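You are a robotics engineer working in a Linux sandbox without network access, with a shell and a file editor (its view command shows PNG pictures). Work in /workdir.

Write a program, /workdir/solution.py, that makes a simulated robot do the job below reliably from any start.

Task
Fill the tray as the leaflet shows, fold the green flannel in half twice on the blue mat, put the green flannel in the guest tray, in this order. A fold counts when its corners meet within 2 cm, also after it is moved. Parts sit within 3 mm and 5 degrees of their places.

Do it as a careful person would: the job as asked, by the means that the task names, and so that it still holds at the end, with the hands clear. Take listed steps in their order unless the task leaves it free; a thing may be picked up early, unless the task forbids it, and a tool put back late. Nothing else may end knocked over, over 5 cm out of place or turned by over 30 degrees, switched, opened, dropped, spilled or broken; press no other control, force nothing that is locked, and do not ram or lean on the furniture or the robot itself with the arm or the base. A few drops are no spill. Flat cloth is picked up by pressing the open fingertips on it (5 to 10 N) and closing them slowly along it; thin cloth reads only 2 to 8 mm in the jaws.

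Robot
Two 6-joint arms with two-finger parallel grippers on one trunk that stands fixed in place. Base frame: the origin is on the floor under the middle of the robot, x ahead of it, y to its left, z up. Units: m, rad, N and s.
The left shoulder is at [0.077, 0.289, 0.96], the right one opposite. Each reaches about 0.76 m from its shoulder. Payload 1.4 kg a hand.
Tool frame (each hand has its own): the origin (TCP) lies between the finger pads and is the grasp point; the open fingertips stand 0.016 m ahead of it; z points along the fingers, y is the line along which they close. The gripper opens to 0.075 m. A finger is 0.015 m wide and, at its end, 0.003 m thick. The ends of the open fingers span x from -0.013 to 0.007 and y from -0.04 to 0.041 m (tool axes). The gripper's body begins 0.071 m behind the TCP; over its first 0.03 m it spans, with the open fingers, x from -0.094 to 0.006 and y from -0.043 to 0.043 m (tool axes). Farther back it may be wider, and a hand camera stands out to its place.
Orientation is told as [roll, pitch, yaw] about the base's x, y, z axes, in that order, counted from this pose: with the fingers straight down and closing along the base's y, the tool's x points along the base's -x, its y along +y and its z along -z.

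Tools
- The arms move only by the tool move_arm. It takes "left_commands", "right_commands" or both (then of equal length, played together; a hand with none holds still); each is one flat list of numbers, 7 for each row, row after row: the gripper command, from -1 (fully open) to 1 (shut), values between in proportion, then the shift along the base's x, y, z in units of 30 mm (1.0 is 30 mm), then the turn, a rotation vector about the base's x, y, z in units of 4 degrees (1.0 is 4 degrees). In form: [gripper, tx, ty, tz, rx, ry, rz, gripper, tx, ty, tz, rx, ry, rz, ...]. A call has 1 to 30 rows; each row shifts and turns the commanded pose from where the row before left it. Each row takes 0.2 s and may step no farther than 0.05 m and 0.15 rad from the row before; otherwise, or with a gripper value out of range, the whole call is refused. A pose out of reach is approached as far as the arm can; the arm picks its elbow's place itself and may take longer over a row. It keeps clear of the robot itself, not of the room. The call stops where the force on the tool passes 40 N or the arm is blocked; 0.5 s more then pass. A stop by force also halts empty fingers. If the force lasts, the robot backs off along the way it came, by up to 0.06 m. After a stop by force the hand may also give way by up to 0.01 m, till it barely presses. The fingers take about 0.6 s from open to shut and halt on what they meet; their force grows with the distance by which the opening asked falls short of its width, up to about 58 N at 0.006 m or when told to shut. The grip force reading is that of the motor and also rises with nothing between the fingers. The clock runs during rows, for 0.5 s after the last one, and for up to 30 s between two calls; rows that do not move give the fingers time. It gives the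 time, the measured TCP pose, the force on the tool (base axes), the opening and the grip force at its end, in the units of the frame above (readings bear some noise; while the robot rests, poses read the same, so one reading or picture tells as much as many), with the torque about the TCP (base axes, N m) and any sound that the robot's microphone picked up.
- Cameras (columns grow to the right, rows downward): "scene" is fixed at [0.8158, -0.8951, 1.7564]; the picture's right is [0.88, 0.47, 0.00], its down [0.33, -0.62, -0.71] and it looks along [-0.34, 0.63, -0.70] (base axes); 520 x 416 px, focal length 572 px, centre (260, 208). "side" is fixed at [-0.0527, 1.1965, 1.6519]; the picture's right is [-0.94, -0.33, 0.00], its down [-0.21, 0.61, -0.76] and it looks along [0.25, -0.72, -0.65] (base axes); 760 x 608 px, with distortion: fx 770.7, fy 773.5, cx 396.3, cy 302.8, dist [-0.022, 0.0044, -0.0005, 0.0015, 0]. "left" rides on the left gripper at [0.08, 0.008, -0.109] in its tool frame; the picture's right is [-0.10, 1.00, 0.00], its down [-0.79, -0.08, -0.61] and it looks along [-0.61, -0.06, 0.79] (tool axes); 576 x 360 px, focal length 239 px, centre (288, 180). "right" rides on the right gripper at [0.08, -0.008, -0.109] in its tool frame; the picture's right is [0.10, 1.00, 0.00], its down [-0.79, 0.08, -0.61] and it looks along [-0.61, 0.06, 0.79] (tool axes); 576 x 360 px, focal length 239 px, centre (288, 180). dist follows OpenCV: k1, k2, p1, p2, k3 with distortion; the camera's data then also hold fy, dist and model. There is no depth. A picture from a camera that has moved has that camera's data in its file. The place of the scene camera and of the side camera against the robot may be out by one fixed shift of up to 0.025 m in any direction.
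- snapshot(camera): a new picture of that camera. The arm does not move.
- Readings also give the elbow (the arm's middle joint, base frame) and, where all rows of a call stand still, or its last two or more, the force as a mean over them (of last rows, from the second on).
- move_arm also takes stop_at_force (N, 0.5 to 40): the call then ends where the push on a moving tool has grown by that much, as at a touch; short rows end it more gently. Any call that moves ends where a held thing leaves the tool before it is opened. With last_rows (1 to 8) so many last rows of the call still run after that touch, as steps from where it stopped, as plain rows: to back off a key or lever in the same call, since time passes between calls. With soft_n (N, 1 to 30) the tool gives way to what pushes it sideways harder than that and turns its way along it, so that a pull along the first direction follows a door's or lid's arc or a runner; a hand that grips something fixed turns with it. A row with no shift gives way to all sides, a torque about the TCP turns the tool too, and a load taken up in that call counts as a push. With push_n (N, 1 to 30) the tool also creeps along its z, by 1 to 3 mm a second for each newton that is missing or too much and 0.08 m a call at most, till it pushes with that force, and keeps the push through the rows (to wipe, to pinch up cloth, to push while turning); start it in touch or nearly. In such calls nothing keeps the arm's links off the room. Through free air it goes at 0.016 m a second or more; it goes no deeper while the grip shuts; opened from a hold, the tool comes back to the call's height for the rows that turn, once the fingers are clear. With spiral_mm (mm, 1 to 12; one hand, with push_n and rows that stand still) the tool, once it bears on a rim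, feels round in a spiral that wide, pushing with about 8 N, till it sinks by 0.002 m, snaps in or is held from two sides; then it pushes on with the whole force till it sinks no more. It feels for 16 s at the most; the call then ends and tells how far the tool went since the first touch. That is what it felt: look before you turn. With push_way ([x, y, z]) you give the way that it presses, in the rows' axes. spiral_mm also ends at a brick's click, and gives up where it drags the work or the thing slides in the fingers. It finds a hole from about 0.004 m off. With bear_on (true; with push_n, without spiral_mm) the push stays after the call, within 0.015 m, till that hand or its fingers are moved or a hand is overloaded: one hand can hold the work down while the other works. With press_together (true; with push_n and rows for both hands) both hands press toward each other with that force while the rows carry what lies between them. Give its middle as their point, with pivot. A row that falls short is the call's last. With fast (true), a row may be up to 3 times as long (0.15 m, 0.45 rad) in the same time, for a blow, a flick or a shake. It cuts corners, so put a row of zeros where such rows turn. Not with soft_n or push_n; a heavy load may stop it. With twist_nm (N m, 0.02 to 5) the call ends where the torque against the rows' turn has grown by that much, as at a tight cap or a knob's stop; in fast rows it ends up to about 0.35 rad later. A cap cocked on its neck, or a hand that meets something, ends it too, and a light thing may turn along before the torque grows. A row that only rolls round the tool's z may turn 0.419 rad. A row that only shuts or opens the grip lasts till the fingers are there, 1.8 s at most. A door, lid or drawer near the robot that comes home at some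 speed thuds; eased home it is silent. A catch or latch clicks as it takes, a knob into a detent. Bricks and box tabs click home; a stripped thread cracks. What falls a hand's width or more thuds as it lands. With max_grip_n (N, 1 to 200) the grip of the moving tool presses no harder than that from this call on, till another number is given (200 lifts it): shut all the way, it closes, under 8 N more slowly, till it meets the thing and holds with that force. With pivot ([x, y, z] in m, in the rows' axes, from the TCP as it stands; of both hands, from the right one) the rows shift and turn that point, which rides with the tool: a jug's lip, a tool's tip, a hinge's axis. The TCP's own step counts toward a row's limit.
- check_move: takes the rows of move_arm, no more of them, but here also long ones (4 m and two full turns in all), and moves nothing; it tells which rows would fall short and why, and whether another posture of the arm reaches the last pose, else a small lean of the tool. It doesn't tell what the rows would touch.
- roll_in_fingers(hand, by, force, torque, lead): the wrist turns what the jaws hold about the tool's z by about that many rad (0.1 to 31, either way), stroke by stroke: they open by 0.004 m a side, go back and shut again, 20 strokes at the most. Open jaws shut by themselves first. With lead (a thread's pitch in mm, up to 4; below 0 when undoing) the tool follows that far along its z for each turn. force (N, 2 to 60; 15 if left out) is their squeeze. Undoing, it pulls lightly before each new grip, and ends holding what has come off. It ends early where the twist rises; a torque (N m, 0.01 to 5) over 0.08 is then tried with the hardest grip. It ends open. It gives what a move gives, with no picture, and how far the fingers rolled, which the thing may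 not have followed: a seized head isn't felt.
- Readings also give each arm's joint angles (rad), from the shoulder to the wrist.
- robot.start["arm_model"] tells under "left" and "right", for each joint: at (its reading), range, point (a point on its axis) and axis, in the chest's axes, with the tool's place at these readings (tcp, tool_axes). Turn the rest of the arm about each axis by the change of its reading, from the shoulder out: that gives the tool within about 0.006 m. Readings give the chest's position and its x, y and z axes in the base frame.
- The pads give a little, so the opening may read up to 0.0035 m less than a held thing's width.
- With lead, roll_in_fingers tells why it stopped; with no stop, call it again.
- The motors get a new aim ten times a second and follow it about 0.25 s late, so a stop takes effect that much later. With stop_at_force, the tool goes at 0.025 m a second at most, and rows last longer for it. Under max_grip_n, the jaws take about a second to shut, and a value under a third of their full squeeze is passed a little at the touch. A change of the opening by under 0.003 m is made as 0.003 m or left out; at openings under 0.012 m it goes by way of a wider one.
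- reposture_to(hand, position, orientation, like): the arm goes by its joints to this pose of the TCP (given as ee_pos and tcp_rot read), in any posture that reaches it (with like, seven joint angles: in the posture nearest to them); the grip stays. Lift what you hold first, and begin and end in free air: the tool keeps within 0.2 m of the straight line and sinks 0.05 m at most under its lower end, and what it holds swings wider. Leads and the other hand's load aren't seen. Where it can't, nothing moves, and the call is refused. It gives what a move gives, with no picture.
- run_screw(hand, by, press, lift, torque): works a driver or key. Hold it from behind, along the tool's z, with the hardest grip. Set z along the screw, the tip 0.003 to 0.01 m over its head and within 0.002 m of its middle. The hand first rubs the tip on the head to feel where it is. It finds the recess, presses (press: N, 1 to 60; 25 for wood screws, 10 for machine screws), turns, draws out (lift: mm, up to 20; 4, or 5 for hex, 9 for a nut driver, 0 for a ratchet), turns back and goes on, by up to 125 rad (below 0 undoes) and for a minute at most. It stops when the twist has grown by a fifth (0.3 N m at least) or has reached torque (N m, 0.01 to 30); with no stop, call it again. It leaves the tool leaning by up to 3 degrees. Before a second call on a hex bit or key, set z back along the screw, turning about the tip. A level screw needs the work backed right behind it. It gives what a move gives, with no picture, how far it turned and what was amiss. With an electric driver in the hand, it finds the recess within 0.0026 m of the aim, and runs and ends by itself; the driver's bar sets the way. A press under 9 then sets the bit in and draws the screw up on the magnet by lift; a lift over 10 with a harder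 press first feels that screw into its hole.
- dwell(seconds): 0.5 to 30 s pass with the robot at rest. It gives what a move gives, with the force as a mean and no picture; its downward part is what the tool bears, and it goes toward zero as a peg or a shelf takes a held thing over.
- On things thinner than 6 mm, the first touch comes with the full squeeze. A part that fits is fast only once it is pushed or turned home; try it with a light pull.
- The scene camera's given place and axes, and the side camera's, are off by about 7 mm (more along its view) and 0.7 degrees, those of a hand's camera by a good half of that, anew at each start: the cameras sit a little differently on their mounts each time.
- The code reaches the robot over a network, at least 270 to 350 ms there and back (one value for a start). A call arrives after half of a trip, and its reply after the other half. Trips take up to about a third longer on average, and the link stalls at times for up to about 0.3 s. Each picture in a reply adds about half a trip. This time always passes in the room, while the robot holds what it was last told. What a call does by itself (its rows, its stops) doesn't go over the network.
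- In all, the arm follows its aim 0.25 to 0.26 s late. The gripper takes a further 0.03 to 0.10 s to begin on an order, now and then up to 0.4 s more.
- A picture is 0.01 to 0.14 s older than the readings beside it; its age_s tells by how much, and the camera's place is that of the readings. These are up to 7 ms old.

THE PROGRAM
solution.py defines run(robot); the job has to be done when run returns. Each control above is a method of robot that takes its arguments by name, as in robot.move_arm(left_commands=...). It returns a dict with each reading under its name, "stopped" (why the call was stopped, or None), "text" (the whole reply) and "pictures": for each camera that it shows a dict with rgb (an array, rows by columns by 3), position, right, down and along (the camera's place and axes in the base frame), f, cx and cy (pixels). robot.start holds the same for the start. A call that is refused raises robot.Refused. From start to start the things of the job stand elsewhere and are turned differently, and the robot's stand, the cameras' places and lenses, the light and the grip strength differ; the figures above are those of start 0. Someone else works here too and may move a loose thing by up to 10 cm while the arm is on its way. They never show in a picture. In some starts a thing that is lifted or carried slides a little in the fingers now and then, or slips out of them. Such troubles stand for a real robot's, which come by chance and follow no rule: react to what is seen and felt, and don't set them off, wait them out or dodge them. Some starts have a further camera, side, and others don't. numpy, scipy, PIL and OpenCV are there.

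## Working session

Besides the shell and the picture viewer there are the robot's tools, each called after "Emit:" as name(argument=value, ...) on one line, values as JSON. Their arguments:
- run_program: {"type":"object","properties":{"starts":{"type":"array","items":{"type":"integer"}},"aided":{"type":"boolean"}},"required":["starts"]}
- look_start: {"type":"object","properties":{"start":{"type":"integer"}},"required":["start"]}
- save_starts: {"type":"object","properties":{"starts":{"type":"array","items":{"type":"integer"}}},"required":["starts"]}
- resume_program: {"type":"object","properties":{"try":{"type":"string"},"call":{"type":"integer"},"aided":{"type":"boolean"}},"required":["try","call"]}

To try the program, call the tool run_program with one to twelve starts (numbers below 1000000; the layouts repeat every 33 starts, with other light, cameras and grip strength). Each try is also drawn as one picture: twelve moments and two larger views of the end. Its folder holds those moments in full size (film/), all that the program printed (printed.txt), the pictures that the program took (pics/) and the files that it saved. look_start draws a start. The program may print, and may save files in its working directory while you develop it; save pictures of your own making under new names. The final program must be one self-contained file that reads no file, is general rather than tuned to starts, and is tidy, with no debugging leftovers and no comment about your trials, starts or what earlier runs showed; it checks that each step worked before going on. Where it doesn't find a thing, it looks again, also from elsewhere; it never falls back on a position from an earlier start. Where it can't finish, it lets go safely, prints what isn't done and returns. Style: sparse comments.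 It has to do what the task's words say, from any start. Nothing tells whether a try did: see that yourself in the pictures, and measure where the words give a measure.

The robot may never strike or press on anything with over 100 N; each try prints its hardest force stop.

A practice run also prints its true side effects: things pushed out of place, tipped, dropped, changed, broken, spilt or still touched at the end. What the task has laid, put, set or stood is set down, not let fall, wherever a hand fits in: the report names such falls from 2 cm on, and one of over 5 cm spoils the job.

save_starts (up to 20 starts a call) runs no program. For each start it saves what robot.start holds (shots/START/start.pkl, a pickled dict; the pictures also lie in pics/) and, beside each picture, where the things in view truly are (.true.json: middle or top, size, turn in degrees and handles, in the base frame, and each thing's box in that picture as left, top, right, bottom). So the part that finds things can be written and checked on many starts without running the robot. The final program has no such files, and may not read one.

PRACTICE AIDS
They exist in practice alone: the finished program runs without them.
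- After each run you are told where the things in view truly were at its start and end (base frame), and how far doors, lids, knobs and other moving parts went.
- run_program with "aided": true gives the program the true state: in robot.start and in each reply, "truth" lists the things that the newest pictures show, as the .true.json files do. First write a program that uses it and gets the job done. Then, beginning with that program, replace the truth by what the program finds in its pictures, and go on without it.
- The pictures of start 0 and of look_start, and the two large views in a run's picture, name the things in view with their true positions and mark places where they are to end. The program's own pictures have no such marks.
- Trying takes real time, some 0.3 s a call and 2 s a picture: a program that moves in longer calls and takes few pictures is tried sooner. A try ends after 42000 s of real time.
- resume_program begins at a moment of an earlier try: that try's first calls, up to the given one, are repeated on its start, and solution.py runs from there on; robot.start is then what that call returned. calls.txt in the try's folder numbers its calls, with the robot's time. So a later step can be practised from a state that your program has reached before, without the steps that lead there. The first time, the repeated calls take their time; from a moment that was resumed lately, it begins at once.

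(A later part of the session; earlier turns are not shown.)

```bash
cd /workdir; cat src/cloth.py
```

```text
# ---------------------------------------------------------------- handling the flannel

ACROSS = np.pi / 2
AHEAD, LEFT = np.array([1.0, 0.0]), np.array([0.0, 1.0])
LEAST_LEAN = {'left': 0.0, 'right': 0.35}


class Flannel:
    def __init__(self, rig):
        self.rig = rig
        self.left, self.right = rig.arms['left'], rig.arms['right']
        self.mat_corner = rig.world.mat[:2] - MAT_HALF
        self.station = self.choose_station()
        self.picks = 0

    def choose_station(self):
        """Where the near right corner is to lie: well on the mat, yet within the right arm's reach."""
        for share in np.linspace(1, 0, 11):
            roomy = np.maximum(self.mat_corner + [0.06, 0.052], [0.295, 0.15])
            tight = np.maximum(self.mat_corner + [0.02, 0.012], [0.295, 0.1])
            spot = tight + share * (roomy - tight)
            if self.pinch_pose(self.right, spot + 0.03, ACROSS, most=0.62):
                break
        return spot

    def floor(self, xy):
        return float(floor_at(xy, self.rig.world.tray))

    def pinch_pose(self, arm, xy, heading, top=0.005, most=0.77, roll=0.0, width=0.06):
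        xy = xy - 0.007 * towards(heading) * (arm is self.right)
        pose = arm.leaning(tip_pose(at(xy, self.floor(xy) + top), rz(heading) @ rx(-roll) @ DOWN), heading, most, 0.06, LEAST_LEAN[arm.hand])
        if pose and arm.reaches(shifted(pose, 0.03 * UP), 0.02) and self.rig.clearance(arm, [arm.joints_for(pose)], width, floor=0) > 0.003:
            return pose
        return None

    def pinch_along(self, arm, xy, way, top=0.005, stray=0.9):
        """A pose that closes as nearly along that way as the arm can, or None."""
        for off in sorted(np.linspace(-stray, stray, 13), key=abs):
            for heading in sorted(wrap(bearing(way) + off + np.array([ACROSS, -ACROSS])), key=lambda h: abs(wrap(h - 1.0))):
                pose = self.pinch_pose(arm, xy, heading, top)
                if pose:
                    return pose
        return None

    def hold(self, arm, tip, heading, toward=None):
        for back in np.arange(0, 1, 0.05) * np.sign(heading - facing(arm.hand, tip)):
            pose = arm.leaning(tip_pose(tip, tool_rot(heading - back, 0)), toward, least=LEAST_LEAN[arm.hand])
            if pose:
                return pose
        raise Trouble(f'the {arm.hand} arm cannot hold the flannel there')

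    def rolled(self, arm, tip, heading, roll):
        """A pose that leans across the pinched ridge."""
        pose = arm.leaning(tip_pose(tip, rz(heading) @ rx(-roll) @ DOWN), heading, least=LEAST_LEAN[arm.hand])
        if pose is None:
            raise Trouble(f'the {arm.hand} arm cannot hold the flannel there')
        return pose

    @staticmethod
    def holds(arm):
        return arm.grip > 0.99 and 0.0007 < arm.opening < 0.035

    def check_hold(self, *arms):
        if not all(map(self.holds, arms)):
            raise Trouble('the flannel is not in the fingers')

    def hover(self, arm, pose, width):
        if pose is None:
            raise Trouble(f'the {arm.hand} hand cannot pinch the flannel where it lies')
        self.rig.travel(arm, arm.leaning(shifted(pose, 0.07 * UP)) or pose, opening=width)

    def pinch(self, poses, force=7.0, shift=np.zeros(3)):
        """From hovering, press the open fingertips on the cloth and close them slowly."""
        rig = self.rig
        rig.follow({arm.hand: [shifted(pose, 0.03 * UP), shifted(pose, 0.014 * UP)] for arm, pose in poses.items()}, 0.02)
        presses = {arm: 0.7 * at(pose[0] - arm.pose[0], 0) - (0.003 + force * arm.give(pose)) * UP for arm, pose in poses.items()}
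        rig.follow({arm.hand: [shifted(pose, presses[arm])] for arm, pose in poses.items()}, 0.01, rest=1)
        if not self.jaws(poses, 0, 10, shift):
            self.jaws(poses, 0, 1)
        rig.follow({arm.hand: [shifted(pose, shift + 0.012 * UP)] for arm, pose in poses.items()}, 0.02)
        self.check_hold(*poses)

    def take(self, arm, pose, width, **options):
        self.hover(arm, pose, width)
        self.pinch({arm: pose}, **options)

    def jaws(self, arms, width, rows, shift=np.zeros(3)):
        return self.rig.send({arm.hand: [shifted(arm.aim, shift * (k + 1) / rows) for k in range(rows)] for arm in arms},
                             {arm.hand: 1 - 2 * np.linspace(arm.opening, width, rows + 1)[1:].clip(0, JAW) / JAW for arm in arms})

    def move(self, tips, headings=None, pace=0.03, toward=None, **options):
        """Take the fingertips through these points, leaning as little as they may; headings are those at the end."""
        chains = {arm: np.array([tip_of(arm.aimed())] + list(points)) for arm, points in tips.items()}
        counts = np.maximum(1, np.ceil(np.max([norm(np.diff(c, axis=0)) for c in chains.values()], 0) / 0.03)).astype(int)
        paths = {}
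        for arm, points in chains.items():
            R = arm.aimed()[1]
            upright = turn(cross(R[:, 2], -UP) * np.arccos(min(-R[2, 2], 1)) / max(norm(R[:2, 2]), 1e-9)) @ R
            first = bearing(-upright[:, 0])
            steps = [a + (b - a) * (k + 1) / n for a, b, n in zip(points, points[1:], counts) for k in range(n)]
            turns = np.linspace(first, (headings or {}).get(arm, first), len(steps) + 1)[1:]
            off = turn_vec(R @ self.hold(arm, points[0], first, toward)[1].T)
            paths[arm.hand] = []
            for k, (tip, heading) in enumerate(zip(steps, turns)):
                pose = self.hold(arm, tip, heading, toward)
                eased = tip_pose(tip, turn(off * max(0, 1 - (k + 1) / 4)) @ pose[1])
                paths[arm.hand].append(eased if arm.reaches(eased, 0.01) else pose)
        return self.rig.follow(paths, pace, **options)

    def carry(self, tips, *arguments, **options):
        arrived = self.move(tips, *arguments, **options)
        self.check_hold(*tips)
        if not arrived:
            raise Trouble('the hands were stopped with the flannel')

    def let_go(self, *arms, width=0.05):
        self.jaws(arms, width, 4)
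        self.move({arm: [tip_of(arm.aimed()) + 0.07 * UP] for arm in arms}, pace=0.025)

    def survey(self, height=0.005, rows=None):
        """The flannel's outline, looked at from more places if part of it is out of sight."""
        def from_above(y):
            tip = [max(self.mat_corner[0] + 0.08, 0.3), y, TABLE + 0.26]
            self.rig.travel(self.left, self.hold(self.left, tip, ACROSS), opening=JAW)
            return self.rig.look(self.left)

        views = [from_above(y) for y in (self.mat_corner[1] + 0.06, self.station[1] + 0.21)] if rows is None else list(map(from_above, rows))
        outline = Outline(self.rig.world, views, height)
        if rows is None and (not outline.found or outline.hidden.mean() > 0.15):
            views += [from_above(self.mat_corner[1] + y) for y in (0.42, -0.13)]
            outline = Outline(self.rig.world, views, height)
        if not outline.found:
            raise Trouble('the flannel is not to be seen')
        return outline

    def both(self, path, span, headings=None, origin=None, **options):
        """Carry both hands side by side; the path gives how far ahead of the station and how high."""
        x, y = self.station + [0, 0.02] if origin is None else origin
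        self.carry({arm: [[x + ahead, y + aside, TABLE + z] for ahead, z in path]
                    for arm, aside in ((self.right, 0), (self.left, span))}, headings, **options)

    # ---- spreading

    def pick(self, outline, top_layer):
        """Pinch the flannel a hand's width from a corner or lobe: by its rim, or its top layer alone."""
        reach = norm(outline.points - outline.centre)
        lobes = np.flatnonzero(reach == ndimage.maximum_filter1d(reach, 61, mode='wrap'))
        lobes = [corner.index for corner in outline.corners() if corner.square] + list(lobes[np.argsort(-reach[lobes])])
        spots = [(k + way * 38) % len(reach) for k in lobes for way in (1, -1)]
        self.picks += 1
        for k in np.roll(spots, -(self.picks // 2 % 4)):
            spot = outline.points[k] - (0.04 if top_layer else 0.016) * outline.normals[k]
            pose = self.pinch_along(self.left, spot, outline.normals[k], 0.011 if top_layer else 0.008, 0.5)
            if pose:
                return self.take(self.left, pose, 0.058)
        raise Trouble('the flannel lies out of reach')

    def hanging_length(self):
        """How far the flannel hangs below the left fingertips, as the right hand's camera sees it."""
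        arm, tip = self.right, tip_of(self.left.pose)
        way = unit(tip[:2] - arm_base('right')[:2] + [0.25, 0])
        self.rig.travel(arm, tip_pose(at(tip[:2] - 0.27 * way, TABLE + 0.27), tool_rot(bearing(way), 0.95)), opening=JAW)
        view = self.rig.look(arm)
        self.rig.park(arm)
        side = left_of(unit(tip[:2] - view.pose[0][:2]))
        drops, offsets = np.arange(0, 0.5, 0.003), np.arange(-0.13, 0.13, 0.003)
        cloth = cloth_map([view], tip - drops[:, None, None] * UP + offsets[:, None] * at(side, 0))[0]
        rows = np.flatnonzero(main_patch(cloth).sum(1))
        if len(rows) < 20 or drops[rows[0]] > 0.2:
            raise Trouble('the flannel does not hang from the hand')
        return drops[rows[-1]] + 0.01

    def draw_out(self, start, way, length, drawn, heading=0.3):
        """Bring the hanging flannel down so that it trails behind the left hand."""
        self.carry({self.left: [at(start - 0.045 * way, TABLE + length + 0.05)]}, {self.left: heading}, rest=2)
        path = [(0.06, 0.03), (drawn + 0.07, drawn)]
        self.carry({self.left: [at(start + along * way, TABLE + length - down) for along, down in path]}, pace=0.025)

    def take_tail(self, length):
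        """Trail the lowest corner onto the mat by the station and pinch it there with the right hand."""
        way, arm = towards(0.75), self.right
        start = self.station + [0.0, -0.05]
        for landing, heading in enumerate((0.3, 1.5, -0.7, 0.3)):
            self.draw_out(start, way, length, 0.17, heading)
            for _ in range(3):
                outline = Outline(self.rig.world, [self.rig.inspect(arm, at(self.station - 0.03 * LEFT, TABLE), 0.24)], near=self.station)
                if not outline.found:
                    raise Trouble('the lowest corner is not to be seen')
                tip, inward, clean = outline.tail(-way)
                poses = [self.pinch_along(arm, tip + 0.022 * inward + more * way, inward, stray=0.75) for more in np.arange(0, 0.1, 0.015)]
                note('tail', self, tip - self.station, inward, clean, ''.join(str(int(bool(p))) for p in poses))
                if not any(poses) or not (clean or landing > 1):
                    break
                if poses[0]:
                    return self.take(arm, poses[0], 0.058)
                more = 0.015 * (np.flatnonzero([bool(pose) for pose in poses])[:3].mean() + 0.5)
                self.carry({self.left: [tip_of(self.left.aimed()) + at(more * way, 0)]}, pace=0.02)
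            self.rig.park(arm)
            self.carry({self.left: [at(start + 0.12 * way, TABLE + length + 0.04)]})
            start = np.maximum(start + 0.7 * np.clip(self.station - tip, -0.06, 0.06), [0.27, self.mat_corner[1] - 0.09])
        raise Trouble('the lowest corner did not come within reach')

    def trail(self, span, heading=ACROSS):
        """Let the cloth hang from both hands, then draw it onto the mat so that its lowest part stays behind."""
        self.both([(0.08, 0.35), (-0.03, 0.33)], span, {self.left: ACROSS, self.right: heading}, rest=2)
        self.both([(-0.025, 0.3), (0.04, 0.263), (0.19, 0.115)], span, pace=0.025)

    def put_down(self, span):
        for ahead in np.arange(0.2, 0.1, -0.02):
            pose = self.hold(self.right, at(self.station + [ahead, 0.02], TABLE + 0.022), ACROSS)
            if self.rig.clearance(self.right, [self.right.joints_for(pose)], 0.05, floor=0) > 0.012:
                break
        self.both([(ahead, 0.022)], span, {self.right: ACROSS})
        self.let_go(self.left, self.right)
        self.rig.park(self.right)

    def take_apex(self):
        """Change the left hand's grip to the corner that has trailed behind."""
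        left = self.left
        self.carry({left: [at(tip_of(left.aimed())[:2] + [0.05, -0.02], TABLE + 0.015)]})
        self.let_go(left)
        tip, inward, clean = self.survey(rows=[self.station[1] + 0.1]).tail(-AHEAD)
        note('apex', self, tip - self.station, inward, clean)
        self.take(left, self.pinch_along(left, tip + 0.022 * inward, inward), 0.058)

    def spread(self, outline, top_layer):
        """Get two neighbouring corners into the hands and lay the flannel out by them."""
        left = self.left
        self.pick(outline, top_layer)
        self.carry({left: [tip_of(left.aimed()) + 0.1 * UP, at(tip_of(left.aimed()), TABLE + 0.33),
                           at(self.station + [0.04, 0.06], TABLE + 0.47)]}, {left: 0.3}, rest=2)
        length = self.hanging_length()
        note('length', self, length, top_layer)
        if length < 0.285:
            raise Trouble('no corner hangs clear')
        self.take_tail(length)
        note('tail taken', self)
        self.trail(max(length - 0.06, 0.245))
        self.take_apex()
        note('apex taken', self)
        self.trail(0.245, 0.4)
        self.put_down(0.245)

    def recover(self):
        """Lay down whatever is held, on the mat, and clear the hands."""
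        left, right = self.left, self.right
        with contextlib.suppress(Trouble):
            if self.holds(left) and self.holds(right):
                span = np.clip(norm(tip_of(left.pose) - tip_of(right.pose)), 0.245, 0.34)
                self.trail(span)
                self.put_down(span)
            elif self.holds(right):
                self.free_hand(left)
                self.rig.park(left)
                self.carry({right: [at(self.station + [0.08, 0.1], TABLE + 0.33), at(self.station + [0.03, 0.03], TABLE + 0.025)]})
            elif self.holds(left):
                self.free_hand(right)
                self.rig.park(right)
                self.carry({left: [at(tip_of(left.aimed()), max(tip_of(left.aimed())[2], TABLE + 0.3))]})
                self.draw_out(self.station + [0.02, 0.02], towards(1.0), 0.29, 0.265)
        for arm in (right, left):
            with contextlib.suppress(Trouble):
                self.free_hand(arm)
        self.rig.park(right)

    def free_hand(self, arm):
        if arm.grip > -0.3 or tip_of(arm.pose)[2] < TABLE + 0.06:
            self.let_go(arm)

    # ---- folding

    def take_near_corners(self, ends):
        """Pinch both near corners, closing across the near edge; gives the span between the hands."""
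        along = unit(ends[1] - ends[0])
        ahead = -left_of(along)
        insets = {self.right: 0.018 * ahead + 0.013 * along, self.left: 0.018 * ahead - 0.013 * along}
        poses = {}
        for (arm, inset), end in zip(insets.items(), ends):
            poses[arm] = self.pinch_along(arm, end + inset, ahead, stray=0.36)
            self.hover(arm, poses[arm], 0.055)
        for (arm, inset), end in zip(insets.items(), ends):
            corner = Outline(self.rig.world, [self.rig.look(arm)], near=end).corner_near(end, inset, 0.015)
            poses[arm] = corner and self.pinch_along(arm, corner.tip + inset, ahead, stray=0.36) or poses[arm]
        self.pinch(poses)
        return SHEET - 0.031

    def laid_corners(self, spots, within):
        """Each hand's camera finds the corner that lies below its own."""
        corners = [Outline(self.rig.world, [self.rig.look(arm)], near=spot).corner_near(spot, AHEAD + side * LEFT, within)
                   for arm, spot, side in zip((self.right, self.left), spots, (1, -1))]
        note('laid', self, [c and c.tip for c in corners])
        if None in corners or abs(norm(corners[0].tip - corners[1].tip) - SHEET) > 0.015:
            return None
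        return np.array([c.tip for c in corners])

    def fold_once(self, ends):
        """Lift the near edge, lay the far half down first, and bring the held corners back onto the others."""
        span = self.take_near_corners(ends)
        note('near taken', self)
        origin = np.array([max(self.mat_corner[0] + 0.045, 0.305), self.station[1] + 0.025])
        headings = {self.left: ACROSS, self.right: ACROSS}
        self.both([(0.08, 0.12)], span, headings, origin)
        for _ in range(3):
            self.both([(0.08, 0.32), (-0.03, 0.32)], span, headings, origin, rest=4)
            self.both([(-0.03, 0.29), (0.03, 0.264), (0.18, 0.119), (0.1, 0.09)], span, headings, origin, pace=0.025)
            below = self.laid_corners(origin + [[-0.005, -0.015], [-0.005, span + 0.014]], 0.05)
            if below is not None and abs(below[0, 0] - below[1, 0]) < 0.025:
                break
        else:
            raise Trouble('the lower half does not lie flat')
        along = unit(below[1] - below[0])
        ahead = -left_of(along)
        spots = below + TUNE['x'] * ahead + np.outer([0.013 + TUNE['yr'], -0.013 + TUNE['yl']], along)
        arms = self.right, self.left

        def glide(*path):
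            self.rig.follow({arm.hand: [self.rolled(arm, at(spot + more * ahead, TABLE + z), bearing(along), 0.55) for more, z in path]
                             for arm, spot in zip(arms, spots)}, 0.015)

        glide((0.015, 0.045), (0, 0.02))
        self.check_hold(*arms)
        note('down', self, [tip_of(arm.pose) - at(spot, TABLE) for arm, spot in zip(arms, spots)])
        self.jaws(arms, 0.022, 4)
        glide((-0.035, 0.028), (-0.04, 0.046))
        self.move({arm: [at(tip_of(arm.aimed()), TABLE + 0.09)] for arm in arms})
        return below

    def fold_again(self, quad):
        """Turn the strip's left end over onto its right end."""
        left, rig = self.left, self.rig
        ahead = unit(quad[1] - quad[0] + quad[2] - quad[3])
        along = unit(quad[0] - quad[3])
        heading = bearing(left_of(along))
        spot = quad[3] + TUNE['d2'] * unit(quad[2] - quad[3]) + TUNE['in2'] * along
        self.take(left, self.pinch_pose(left, spot, heading), TUNE['w2'], shift=at(TUNE['sh2'] * along, 0))
        note('end taken', self)

        def held(point, z, roll):
            return self.rolled(left, at(point, TABLE + z), heading, -roll)

        rig.line(left, *[held(spot + y * along, z, roll) for y, z, roll in ((TUNE['sh2'], 0.025, 0), (0.04, 0.065, 0.2), (0.08, 0.1, 0.5))], pace=0.02)
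        self.check_hold(left)
        view = rig.inspect(self.right, at(quad[0] + 0.03 * ahead, TABLE), 0.25)
        rig.park(self.right)
        corner = self.follow_corner(view, quad[0], -along, ahead)
        note('still corner', self, corner, corner - quad[0])
        end = corner + (TUNE['d2'] - 0.007) * left_of(along) - TUNE['y2'] * along
        path = ((-0.107, 0.115, 0.8), (-0.052, 0.095, 1.0), (-0.012, 0.06, 1.05), (0, 0.036, 1.05))
        rig.line(left, *[held(end + y * along, z, roll) for y, z, roll in path], pace=0.018)
        self.check_hold(left)
        note('down2', self, tip_of(left.pose) - at(end, TABLE))
        self.jaws([left], 0.035, 4)
        rig.line(left, held(end + 0.028 * along, 0.036, 0.95), held(end + 0.062 * along, 0.045, 0.85), pace=0.01)
        rig.line(left, held(end + 0.07 * along, 0.11, 0.4), pace=0.02)

    def follow_corner(self, view, corner, along, ahead):
        """Where the two edges that met near this corner meet now."""
        outline = Outline(self.rig.world, [view], 0.008, near=corner)
        points = outline.points - corner if outline.found else np.zeros((0, 2))
        u, v = points @ along, points @ ahead
        ends, sides = u[(u < 0.04) & (v > 0.015) & (v < 0.06)], v[(v < 0.03) & (u > 0.03) & (u < 0.08)]
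        if min(len(ends), len(sides)) < 10:
            raise Trouble('the strip has shifted')
        return corner + np.median(ends) * along + np.median(sides) * ahead

    def stow(self, quad):
        """Lift the folded flannel by its spine and lay it in the tray's bay."""
        left = self.left
        ahead = unit(quad[2] - quad[3])
        outward = left_of(ahead)
        spot = (quad[2] + quad[3]) / 2 - 0.025 * outward
        pose = self.pinch_pose(left, spot, bearing(ahead), 0.011, roll=0.2)
        self.take(left, pose, JAW, force=8.0, shift=at(-TUNE['sh3'] * outward, 0))
        note('spine taken', self)
        self.carry({left: [at(spot - along * outward, TABLE + z) for along, z in ((TUNE['sh3'], 0.045), (0.06, 0.12), (0.08, 0.18))]}, pace=0.02)
        tray = self.rig.world.tray
        path = ((-0.085, 0.18), (-0.085, 0.14), (-0.04, 0.122), (0.02, 0.07), (0.05, 0.03))
        points = carry(flat_pose(tray), [(BAY[0], TUNE['flip'] * y, z) for y, z in path])
        self.carry({left: points[:1]}, {left: tray[2]}, pace=0.025, toward=tray[2] - ACROSS, rest=2)
        note('over bay', self)
        self.carry({left: points[1:]}, pace=0.015, toward=tray[2] - ACROSS)
        self.let_go(left, width=0.06)
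```

```bash
cd /workdir; cat src/rig.py
```

```text
# ---------------------------------------------------------------- room to move

def box_distance(points, pose, half):
    d = np.abs((points - pose[0]) @ pose[1]) - half
    return norm(np.maximum(d, 0)) + np.minimum(d.max(-1), 0)


@functools.lru_cache(None)
def hand_balls(hand, opening):
    """The hand as balls (x, y, z, radius) in the tool's frame."""
    balls = []
    for z in (0.016, 0.012, 0.007, 0.0, -0.008, -0.016, -0.025, -0.033, -0.04, -0.048, -0.06, -0.07):
        far, thick = (np.interp(-z, -FINGER[:, 0], FINGER[:, k]) for k in (1, 2))
        for x in np.linspace(far, FINGER_NEAR, 2 + int(-far / 0.009)):
            balls += [(x, side * (opening / 2 + y), z, 0.0) for side in (-1, 1) for y in (0, thick)]
    balls += [(x, y, z, 0.008) for x in np.linspace(-0.087, -0.002, 6) for y in np.linspace(-0.04, 0.04, 6) for z in (-0.066, -0.082)]
    balls += [(-0.044, 0, z, 0.035) for z in (-0.11, -0.14, -0.17)]
    balls += [(x, 0.006 * SIDE[hand], -0.117, 0.01) for x in (0.0, 0.015, 0.03, 0.045, 0.06)]
    return np.array(balls + [(0.085, 0.008 * SIDE[hand], -0.117, 0.024)])


def link_balls(hand, q):
    shoulder, elbow, wrist, centre = chain(hand, q)[1][1:5]
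    balls = [np.r_[a + (b - a) * s, 0.04] for a, b in ((shoulder, elbow), (elbow, wrist)) for s in (0.4, 0.6, 0.8, 1.0)]
    return np.array(balls + [np.r_[wrist, 0.05], np.r_[centre, 0.05]])


BULKY_HAND = np.array([[-0.044, 0, -0.12, 0.04], [-0.044, 0, -0.07, 0.068], [-0.02, 0.025, -0.03, 0.035], [-0.02, -0.025, -0.03, 0.035],
                       [0, 0, 0, 0.025], [0.085, 0, -0.117, 0.034], [0.035, 0, -0.117, 0.025]])


def moved_balls(pose, balls):
    return np.c_[carry(pose, balls[:, :3]), balls[:, 3]]


PLATE = (np.array([0.0375, 0.0, 0.87]), np.eye(3)), np.array([0.1175, 0.42, 0.027])


def robot_distance(points):
    d = box_distance(points, *PLATE) - 0.008
    for hand in SIDE:
        d = np.minimum(d, norm(points - arm_base(hand) + [0, 0, 0.02]) - 0.07)
    return d


def tray_distance(points, tray):
    local = (points - at(tray, TABLE)) @ rz(tray[2])
    xy, z = local[..., :2], local[..., 2]
    d = box_distance(local, (np.zeros(3), np.eye(3)), np.r_[TRAY_HALF, TRAY_HIGH])
    return np.maximum(d, np.minimum(BAY_HALF - np.abs(xy - BAY).max(-1), z - BAY_FLOOR))


def floor_at(xy, tray):
    """The height of table or tray at these places."""
    local = (xy - tray[:2]) @ rz(tray[2])[:2, :2]
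    return TABLE + np.where(np.all(np.abs(local - BAY) < BAY_HALF, -1), BAY_FLOOR, TRAY_HIGH) * np.all(np.abs(local) < TRAY_HALF, -1)


def leaflet_distance(points, tray):
    x, y, z = np.moveaxis((points - at(tray, TABLE)) @ rz(tray[2]), -1, 0)
    foot = np.interp(y, (-0.25, -0.2), (0.32, 0.24))
    return np.maximum(np.maximum(0.83 * (foot - x) + 0.56 * z, y - 0.23), z - 0.27)


def laundry_distance(points, mat):
    x, y, z = np.moveaxis((points - at(mat, TABLE)) @ rz(mat[2]), -1, 0)
    return np.maximum(z - 0.06, np.minimum(0.28 - y, np.maximum(0.2 - x, -y)))


# ---------------------------------------------------------------- the robot

PARKED = {hand: (np.array([0.24, 0.56 * SIDE[hand], 0.99]), tool_rot(0.9 * SIDE[hand], 0.2)) for hand in SIDE}


def spline(waypoints, lengths, pace):
    """Rows along a chain of legs, gentle at both ends; a leg is a function of its share."""
    ends = np.cumsum(lengths)
    total = max(ends[-1], 1e-6)
    count = max(2, int(np.ceil(total / pace + min(2.0, total / pace * 2))))
    speed = np.minimum(np.minimum(np.arange(count) + 0.5, np.arange(count)[::-1] + 0.3) / 2, 1)
    out = []
    for s in np.cumsum(speed) / speed.sum() * total:
        k = min(np.searchsorted(ends, s), len(ends) - 1)
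        out.append(waypoints[k](1 - (ends[k] - s) / max(lengths[k], 1e-9)))
    return out


def stride(a, b):
    d = gap(a, b)
    return max(norm(d[:3]), 0.3 * norm(d[3:]))


class Arm:
    def __init__(self, hand, reading):
        self.hand = hand
        self.flaws = FLAW_MEAN
        self.sense, self.drift = np.zeros(6), np.zeros(6)
        self.q = None
        self.hear(reading)
        self.aim, self.unsure = self.read, True
        self.load = np.zeros((0, 4))
        self.grip = 1 - 2 * min(self.opening / JAW, 1)
        self.given_mount = compose(invert(self.read), View(reading['pictures'][hand]).given)
        self.mount, self.mounts_read = self.given_mount, 1

    def hear(self, reading):
        get = lambda name: np.array(reading[f'{self.hand}_{name}'], float)
        q = np.delete(get('joint angles'), 2)
        if self.q is not None:
            self.sense = np.clip(self.sense + (q - self.q) / 0.003 * (np.abs(q - self.q) > 0.0025), -1, 1)
        self.q = q
        self.read = get('ee_pos'), Rot.from_euler('xyz', get('tcp_rot')).as_matrix() @ DOWN
        self.opening, self.force = float(get('opening')), get('contact_force')

    @property
    def pose(self):
        return nudged(flawed(self.hand, self.flaws, self.read, self.q, self.sense)[0], self.drift)

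    def pose_at(self, q):
        return flawed(self.hand, self.flaws, fk(self.hand, q), q, np.zeros(6))[0]

    def joints_for(self, pose):
        return joints_for(self.hand, self.flaws, pose)

    def reaches(self, pose, margin=0.03):
        return slack(self.joints_for(pose)) > margin

    def command_for(self, pose):
        if not self.reaches(pose, -0.02):
            pose = self.leaning(pose, most=0.2, margin=-0.02)
        if pose is None:
            raise Trouble(f'the {self.hand} arm does not reach there')
        return fk(self.hand, self.joints_for(pose))

    def aimed_joints(self):
        q = ik(self.hand, self.aim)
        return self.q if q is None else q

    def aimed(self):
        return self.pose_at(self.aimed_joints())

    def give(self, pose):
        """How far the fingertips yield upward per newton."""
        tool, points, axes = chain(self.hand, self.joints_for(pose))
        return (cross(axes, tip_of(tool) - points)[:, 2] ** 2 / JOINT_STIFFNESS).sum()

    def leaning(self, pose, toward=None, most=1.8, margin=0.04, least=0.0):
        """The pose, leant outward about its fingertips as far as it takes to reach it; None if that does not help."""
        way = rz(facing(self.hand, pose[0]) if toward is None else toward)
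        for lean in np.arange(least, most, 0.025):
            leant = tip_pose(tip_of(pose), way @ ry(-lean) @ way.T @ pose[1])
            if self.reaches(leant, margin):
                return leant
        return None


class Rig:
    def __init__(self, robot):
        self.robot = robot
        self.arms = {hand: Arm(hand, robot.start) for hand in SIDE}
        self.cameras = [name for name in ('scene', 'side') if name in robot.start['pictures']]
        self.world = None
        self.things = []
        self.lowest, self.heap = TABLE, 0.0
        self.casts = {}
        self.stopped = None

    def call(self, control, **arguments):
        reply = getattr(self.robot, control)(**arguments)
        for arm in self.arms.values():
            arm.hear(reply)
        self.stopped = reply['stopped']
        return reply

    def send(self, commands, grips=None, rest=0, **options):
        """Play commanded poses, hand by hand; true if the call was not stopped."""
        count = max(len(poses) for poses in commands.values()) + rest
        rows = {}
        for hand, poses in commands.items():
            arm = self.arms[hand]
            poses = [arm.aim] + list(poses)
            poses += poses[-1:] * (count + 1 - len(poses))
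            grip = np.broadcast_to((grips or {}).get(hand, arm.grip), count)
            rows[hand] = np.c_[grip, [gap(b, a) for a, b in zip(poses, poses[1:])]]
            arm.aim, arm.grip = poses[-1], float(grip[-1])
        parts = np.max([np.maximum(norm(r[:, 1:4]) / 0.049, norm(r[:, 4:]) / 0.147) for r in rows.values()], 0).astype(int) + 1
        count = parts.sum()
        for hand, r in rows.items():
            rows[hand] = np.repeat(np.c_[r[:, 0], r[:, 1:] / parts[:, None] / np.repeat([0.03, np.radians(4)], 3)], parts, 0)
        for k in range(0, count, 30):
            reply = self.call('move_arm', **{f'{hand}_commands': r[k:k + 30].ravel().tolist() for hand, r in rows.items()}, **options)
            lost = self.stopped or 'out of reach' in reply['text']
            if lost or 'push_n' in options:
                for hand in rows:
                    self.arms[hand].aim, self.arms[hand].unsure = self.arms[hand].read, not self.stopped
            if lost:
                return False
        return True

    def follow(self, paths, pace=0.04, grips=None, rest=0, **options):
        """Move the hands together along straight legs through true poses."""
        chains = {hand: [self.arms[hand].aimed()] + list(poses) for hand, poses in paths.items()}
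        legs = range(max(map(len, chains.values())) - 1)
        lengths = [max(stride(c[k], c[k + 1]) for c in chains.values()) for k in legs]
        rows = spline([lambda s, k=k: {hand: between(c[k], c[k + 1], s) for hand, c in chains.items()} for k in legs], lengths, pace)
        return self.send({hand: [self.arms[hand].command_for(row[hand]) for row in rows] for hand in paths}, grips, rest, **options)

    def line(self, arm, *poses, pace=0.03, opening=None, **options):
        grips = None if opening is None else {arm.hand: 1 - 2 * opening / JAW}
        return self.follow({arm.hand: poses}, pace, grips, **options)

    def swing(self, arm, joints, pace=0.04, opening=None, **options):
        """Move through joint postures."""
        if arm.unsure:
            self.anchor(arm)
        arm.drift = np.zeros(6)
        qs = [arm.aimed_joints()] + list(joints)
        dense = [a + (b - a) * s for a, b in zip(qs, qs[1:]) for s in np.linspace(0, 1, 8, endpoint=False)] + qs[-1:]
        poses = [fk(arm.hand, q) for q in dense]
        legs = [lambda s, a=a, b=b: fk(arm.hand, a + (b - a) * s) for a, b in zip(dense, dense[1:])]
        rows = spline(legs, [stride(a, b) for a, b in zip(poses, poses[1:])], pace)
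        return self.send({arm.hand: rows}, None if opening is None else {arm.hand: 1 - 2 * opening / JAW}, **options)

    def anchor(self, arm):
        """Make the commanded pose a known one."""
        p, R = arm.aim = arm.read
        arm.unsure = False
        try:
            self.call('reposture_to', hand=arm.hand, position=p.tolist(), orientation=Rot.from_matrix(R @ DOWN).as_euler('xyz').tolist())
        except self.robot.Refused:
            pass

    def clearance(self, arm, qs, opening=None, floor=None, ignore=(), load=True):
        """The least room that arm, hand and load have in these postures."""
        shape = hand_balls(arm.hand, round(max(arm.opening, 0) if opening is None else opening, 3))
        shape = np.vstack([shape, arm.load]) if load else shape
        hand = np.vstack([moved_balls(arm.pose_at(q), shape) for q in qs])
        links = np.vstack([link_balls(arm.hand, q) for q in qs])
        balls = np.vstack([hand, links])
        points, tray = balls[:, :3], self.world.tray
        rooms = [tray_distance(points, tray), leaflet_distance(points, tray), laundry_distance(points, self.world.mat)]
        rooms += [thing.distance(points) for thing in self.things if thing not in ignore and thing.base is not arm]
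        other = next(a for a in self.arms.values() if a is not arm)
        other_links = link_balls(other.hand, other.q)
        rooms += [norm(points - b[:3]) - b[3] - 0.02 for b in np.vstack([moved_balls(other.pose, BULKY_HAND), other_links])]
        rooms.append(points[:, 2] - (self.lowest if floor is None else floor))
        if self.heap:
            rooms.append(box_distance(points, flat_pose(self.world.mat), np.r_[MAT_HALF - 0.02, self.heap]))
        apart = norm(links[:, None, :3] - other_links[:, :3]).min() - 0.17
        return min((np.min(rooms, 0) - balls[:, 3]).min(), (robot_distance(hand[:, :3]) - hand[:, 3]).min(), apart)

    def way(self, arm, start, goal, opening=None):
        """Postures that lead from one to the other with room to spare, or None."""
        wanted = min(0.025, self.clearance(arm, [start], opening), self.clearance(arm, [goal], opening)) - 0.003

        def raised(q, z, inward):
            p, R = arm.pose_at(q)
            p = at(p[:2] + inward * unit(arm_base(arm.hand)[:2] - p[:2]), max(p[2], TABLE + z))
            pose = arm.leaning((p, R), most=1.0)
            return pose and arm.joints_for(pose)

        routes = [[]]
        for inward, z in itertools.product((0, 0.06, -0.06), (0.1, 0.14, 0.18, 0.24, 0.3)):
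            a, b = raised(start, z, inward), raised(goal, z, inward)
            routes += [[a], [b], [a, b]]
        for route in routes:
            if any(q is None for q in route):
                continue
            qs = [start] + route + [goal]
            steps = [max(2, int(stride(fk(arm.hand, a), fk(arm.hand, b)) / 0.015)) for a, b in zip(qs, qs[1:])]
            dense = [a + (b - a) * s for a, b, n in zip(qs, qs[1:], steps) for s in np.arange(1, n + 1) / n]
            if all(self.clearance(arm, dense[k::3], opening) > wanted for k in range(min(3, len(dense)))):
                return qs[1:]
        return None

    def travel(self, arm, pose, opening=None, pace=0.042, **options):
        goal = arm.joints_for(pose)
        if slack(goal) < 0:
            raise Trouble(f'the {arm.hand} arm does not reach there')
        widest = max(arm.opening, opening or 0)
        route = self.way(arm, arm.aimed_joints(), goal, widest)
        if route is None:
            raise Trouble(f'no free way for the {arm.hand} arm')
        return self.swing(arm, route, pace, opening, **options)

    def park(self, arm):
        for _ in range(3):
            with contextlib.suppress(Trouble):
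                if self.travel(arm, PARKED[arm.hand]):
                    return
            higher = arm.leaning(shifted(arm.pose, 0.03 * UP), most=0.5, margin=0.0)
            if higher:
                self.line(arm, higher)
        raise Trouble(f'the {arm.hand} arm cannot get back')

    def jaws(self, arm, opening, rows=1, **options):
        widths = np.linspace(arm.opening, opening, rows + 1)[1:]
        return self.send({arm.hand: [arm.aim] * rows}, {arm.hand: 1 - 2 * widths / JAW}, **options)

    def picture(self, camera):
        view = View(self.robot.snapshot(camera=camera)['pictures'][camera])
        view.camera = camera
        if camera in self.arms:
            arm = self.arms[camera]
            arm.mounts_read += 1
            arm.given_mount = between(arm.given_mount, compose(invert(arm.read), view.given), 1 / arm.mounts_read)
            view.hand, view.opening = camera, arm.opening
            view.state = compose(view.given, invert(arm.given_mount)), arm.q, arm.sense
        return view

    def place_view(self, view):
        arm = self.arms[view.hand]
        view.mount = arm.mount
        view.mask_gripper(arm.mount, view.opening)
        free = view.free.copy()
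        view.tray_met = self.world.sight(view, [solid for thing in self.things for solid in thing.solids()])
        view.tool = compose(view.pose, invert(arm.mount))
        self.balance(view)
        view.free = free
        for each in self.arms.values():
            each.flaws = self.world.flaws(each.hand)
        arm.drift = np.zeros(6)
        arm.drift = gap(view.tool, arm.pose)
        return view

    def balance(self, view):
        """Take out the camera's colour cast, as judged by the mat."""
        logs = np.log(cv2.GaussianBlur(view.colour, (0, 0), 0.8))
        hues = logs[..., 1:2] - logs[..., ::2]
        spots = np.array(list(itertools.product(np.linspace(-0.95, 0.95, 40), repeat=2))) * MAT_HALF
        spots = carry(flat_pose(self.world.mat), np.c_[spots, np.zeros(len(spots))])
        uv = view.project(spots[view.local(spots)[:, 2] > 0.05])
        found = sample(hues, np.vstack([uv[view.sees(uv)], [0, 0]]))[:-1]
        found = found[found[:, 0] - found[:, 1] > 0.2]
        casts = self.casts.setdefault(view.camera, [])
        if len(found) > 150:
            casts.append(np.median(found, 0) - MAT_HUES)
        view.hues = hues - (np.median(casts, 0) if casts else np.zeros(2)).astype(np.float32)

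    def look(self, arm):
        return self.place_view(self.picture(arm.hand))

    def inspect(self, arm, target, distance, leans=(0.0, 1.2), swerves=(0, 0.5, -0.5), spin=0.0, opening=JAW):
        """Look at a place from as steeply above as the arm can."""
        for lean, swerve in itertools.product(np.arange(*leans, 0.1), swerves):
            pose = watching(arm.hand, target, distance, lean, spin, swerve)
            q = arm.joints_for(pose)
            if slack(q) > 0.05 and self.clearance(arm, [q], opening) > 0.02:
                self.travel(arm, pose, opening)
                return self.look(arm)
        raise Trouble(f'the {arm.hand} hand finds no place to look from')


def facing(hand, point):
    return bearing(point[:2] - arm_base(hand)[:2])


def watching(hand, target, distance, lean, spin=0.0, swerve=0.0, off_axis=0.33):
    """The tool pose whose camera sees the target from that far, in the clear part of its picture."""
    R = tool_rot(facing(hand, target) + swerve, lean, spin)
    return target - R @ (np.array([0.08, 0, -0.109]) + distance * np.array([-np.sin(off_axis), 0, np.cos(off_axis)])), R
```

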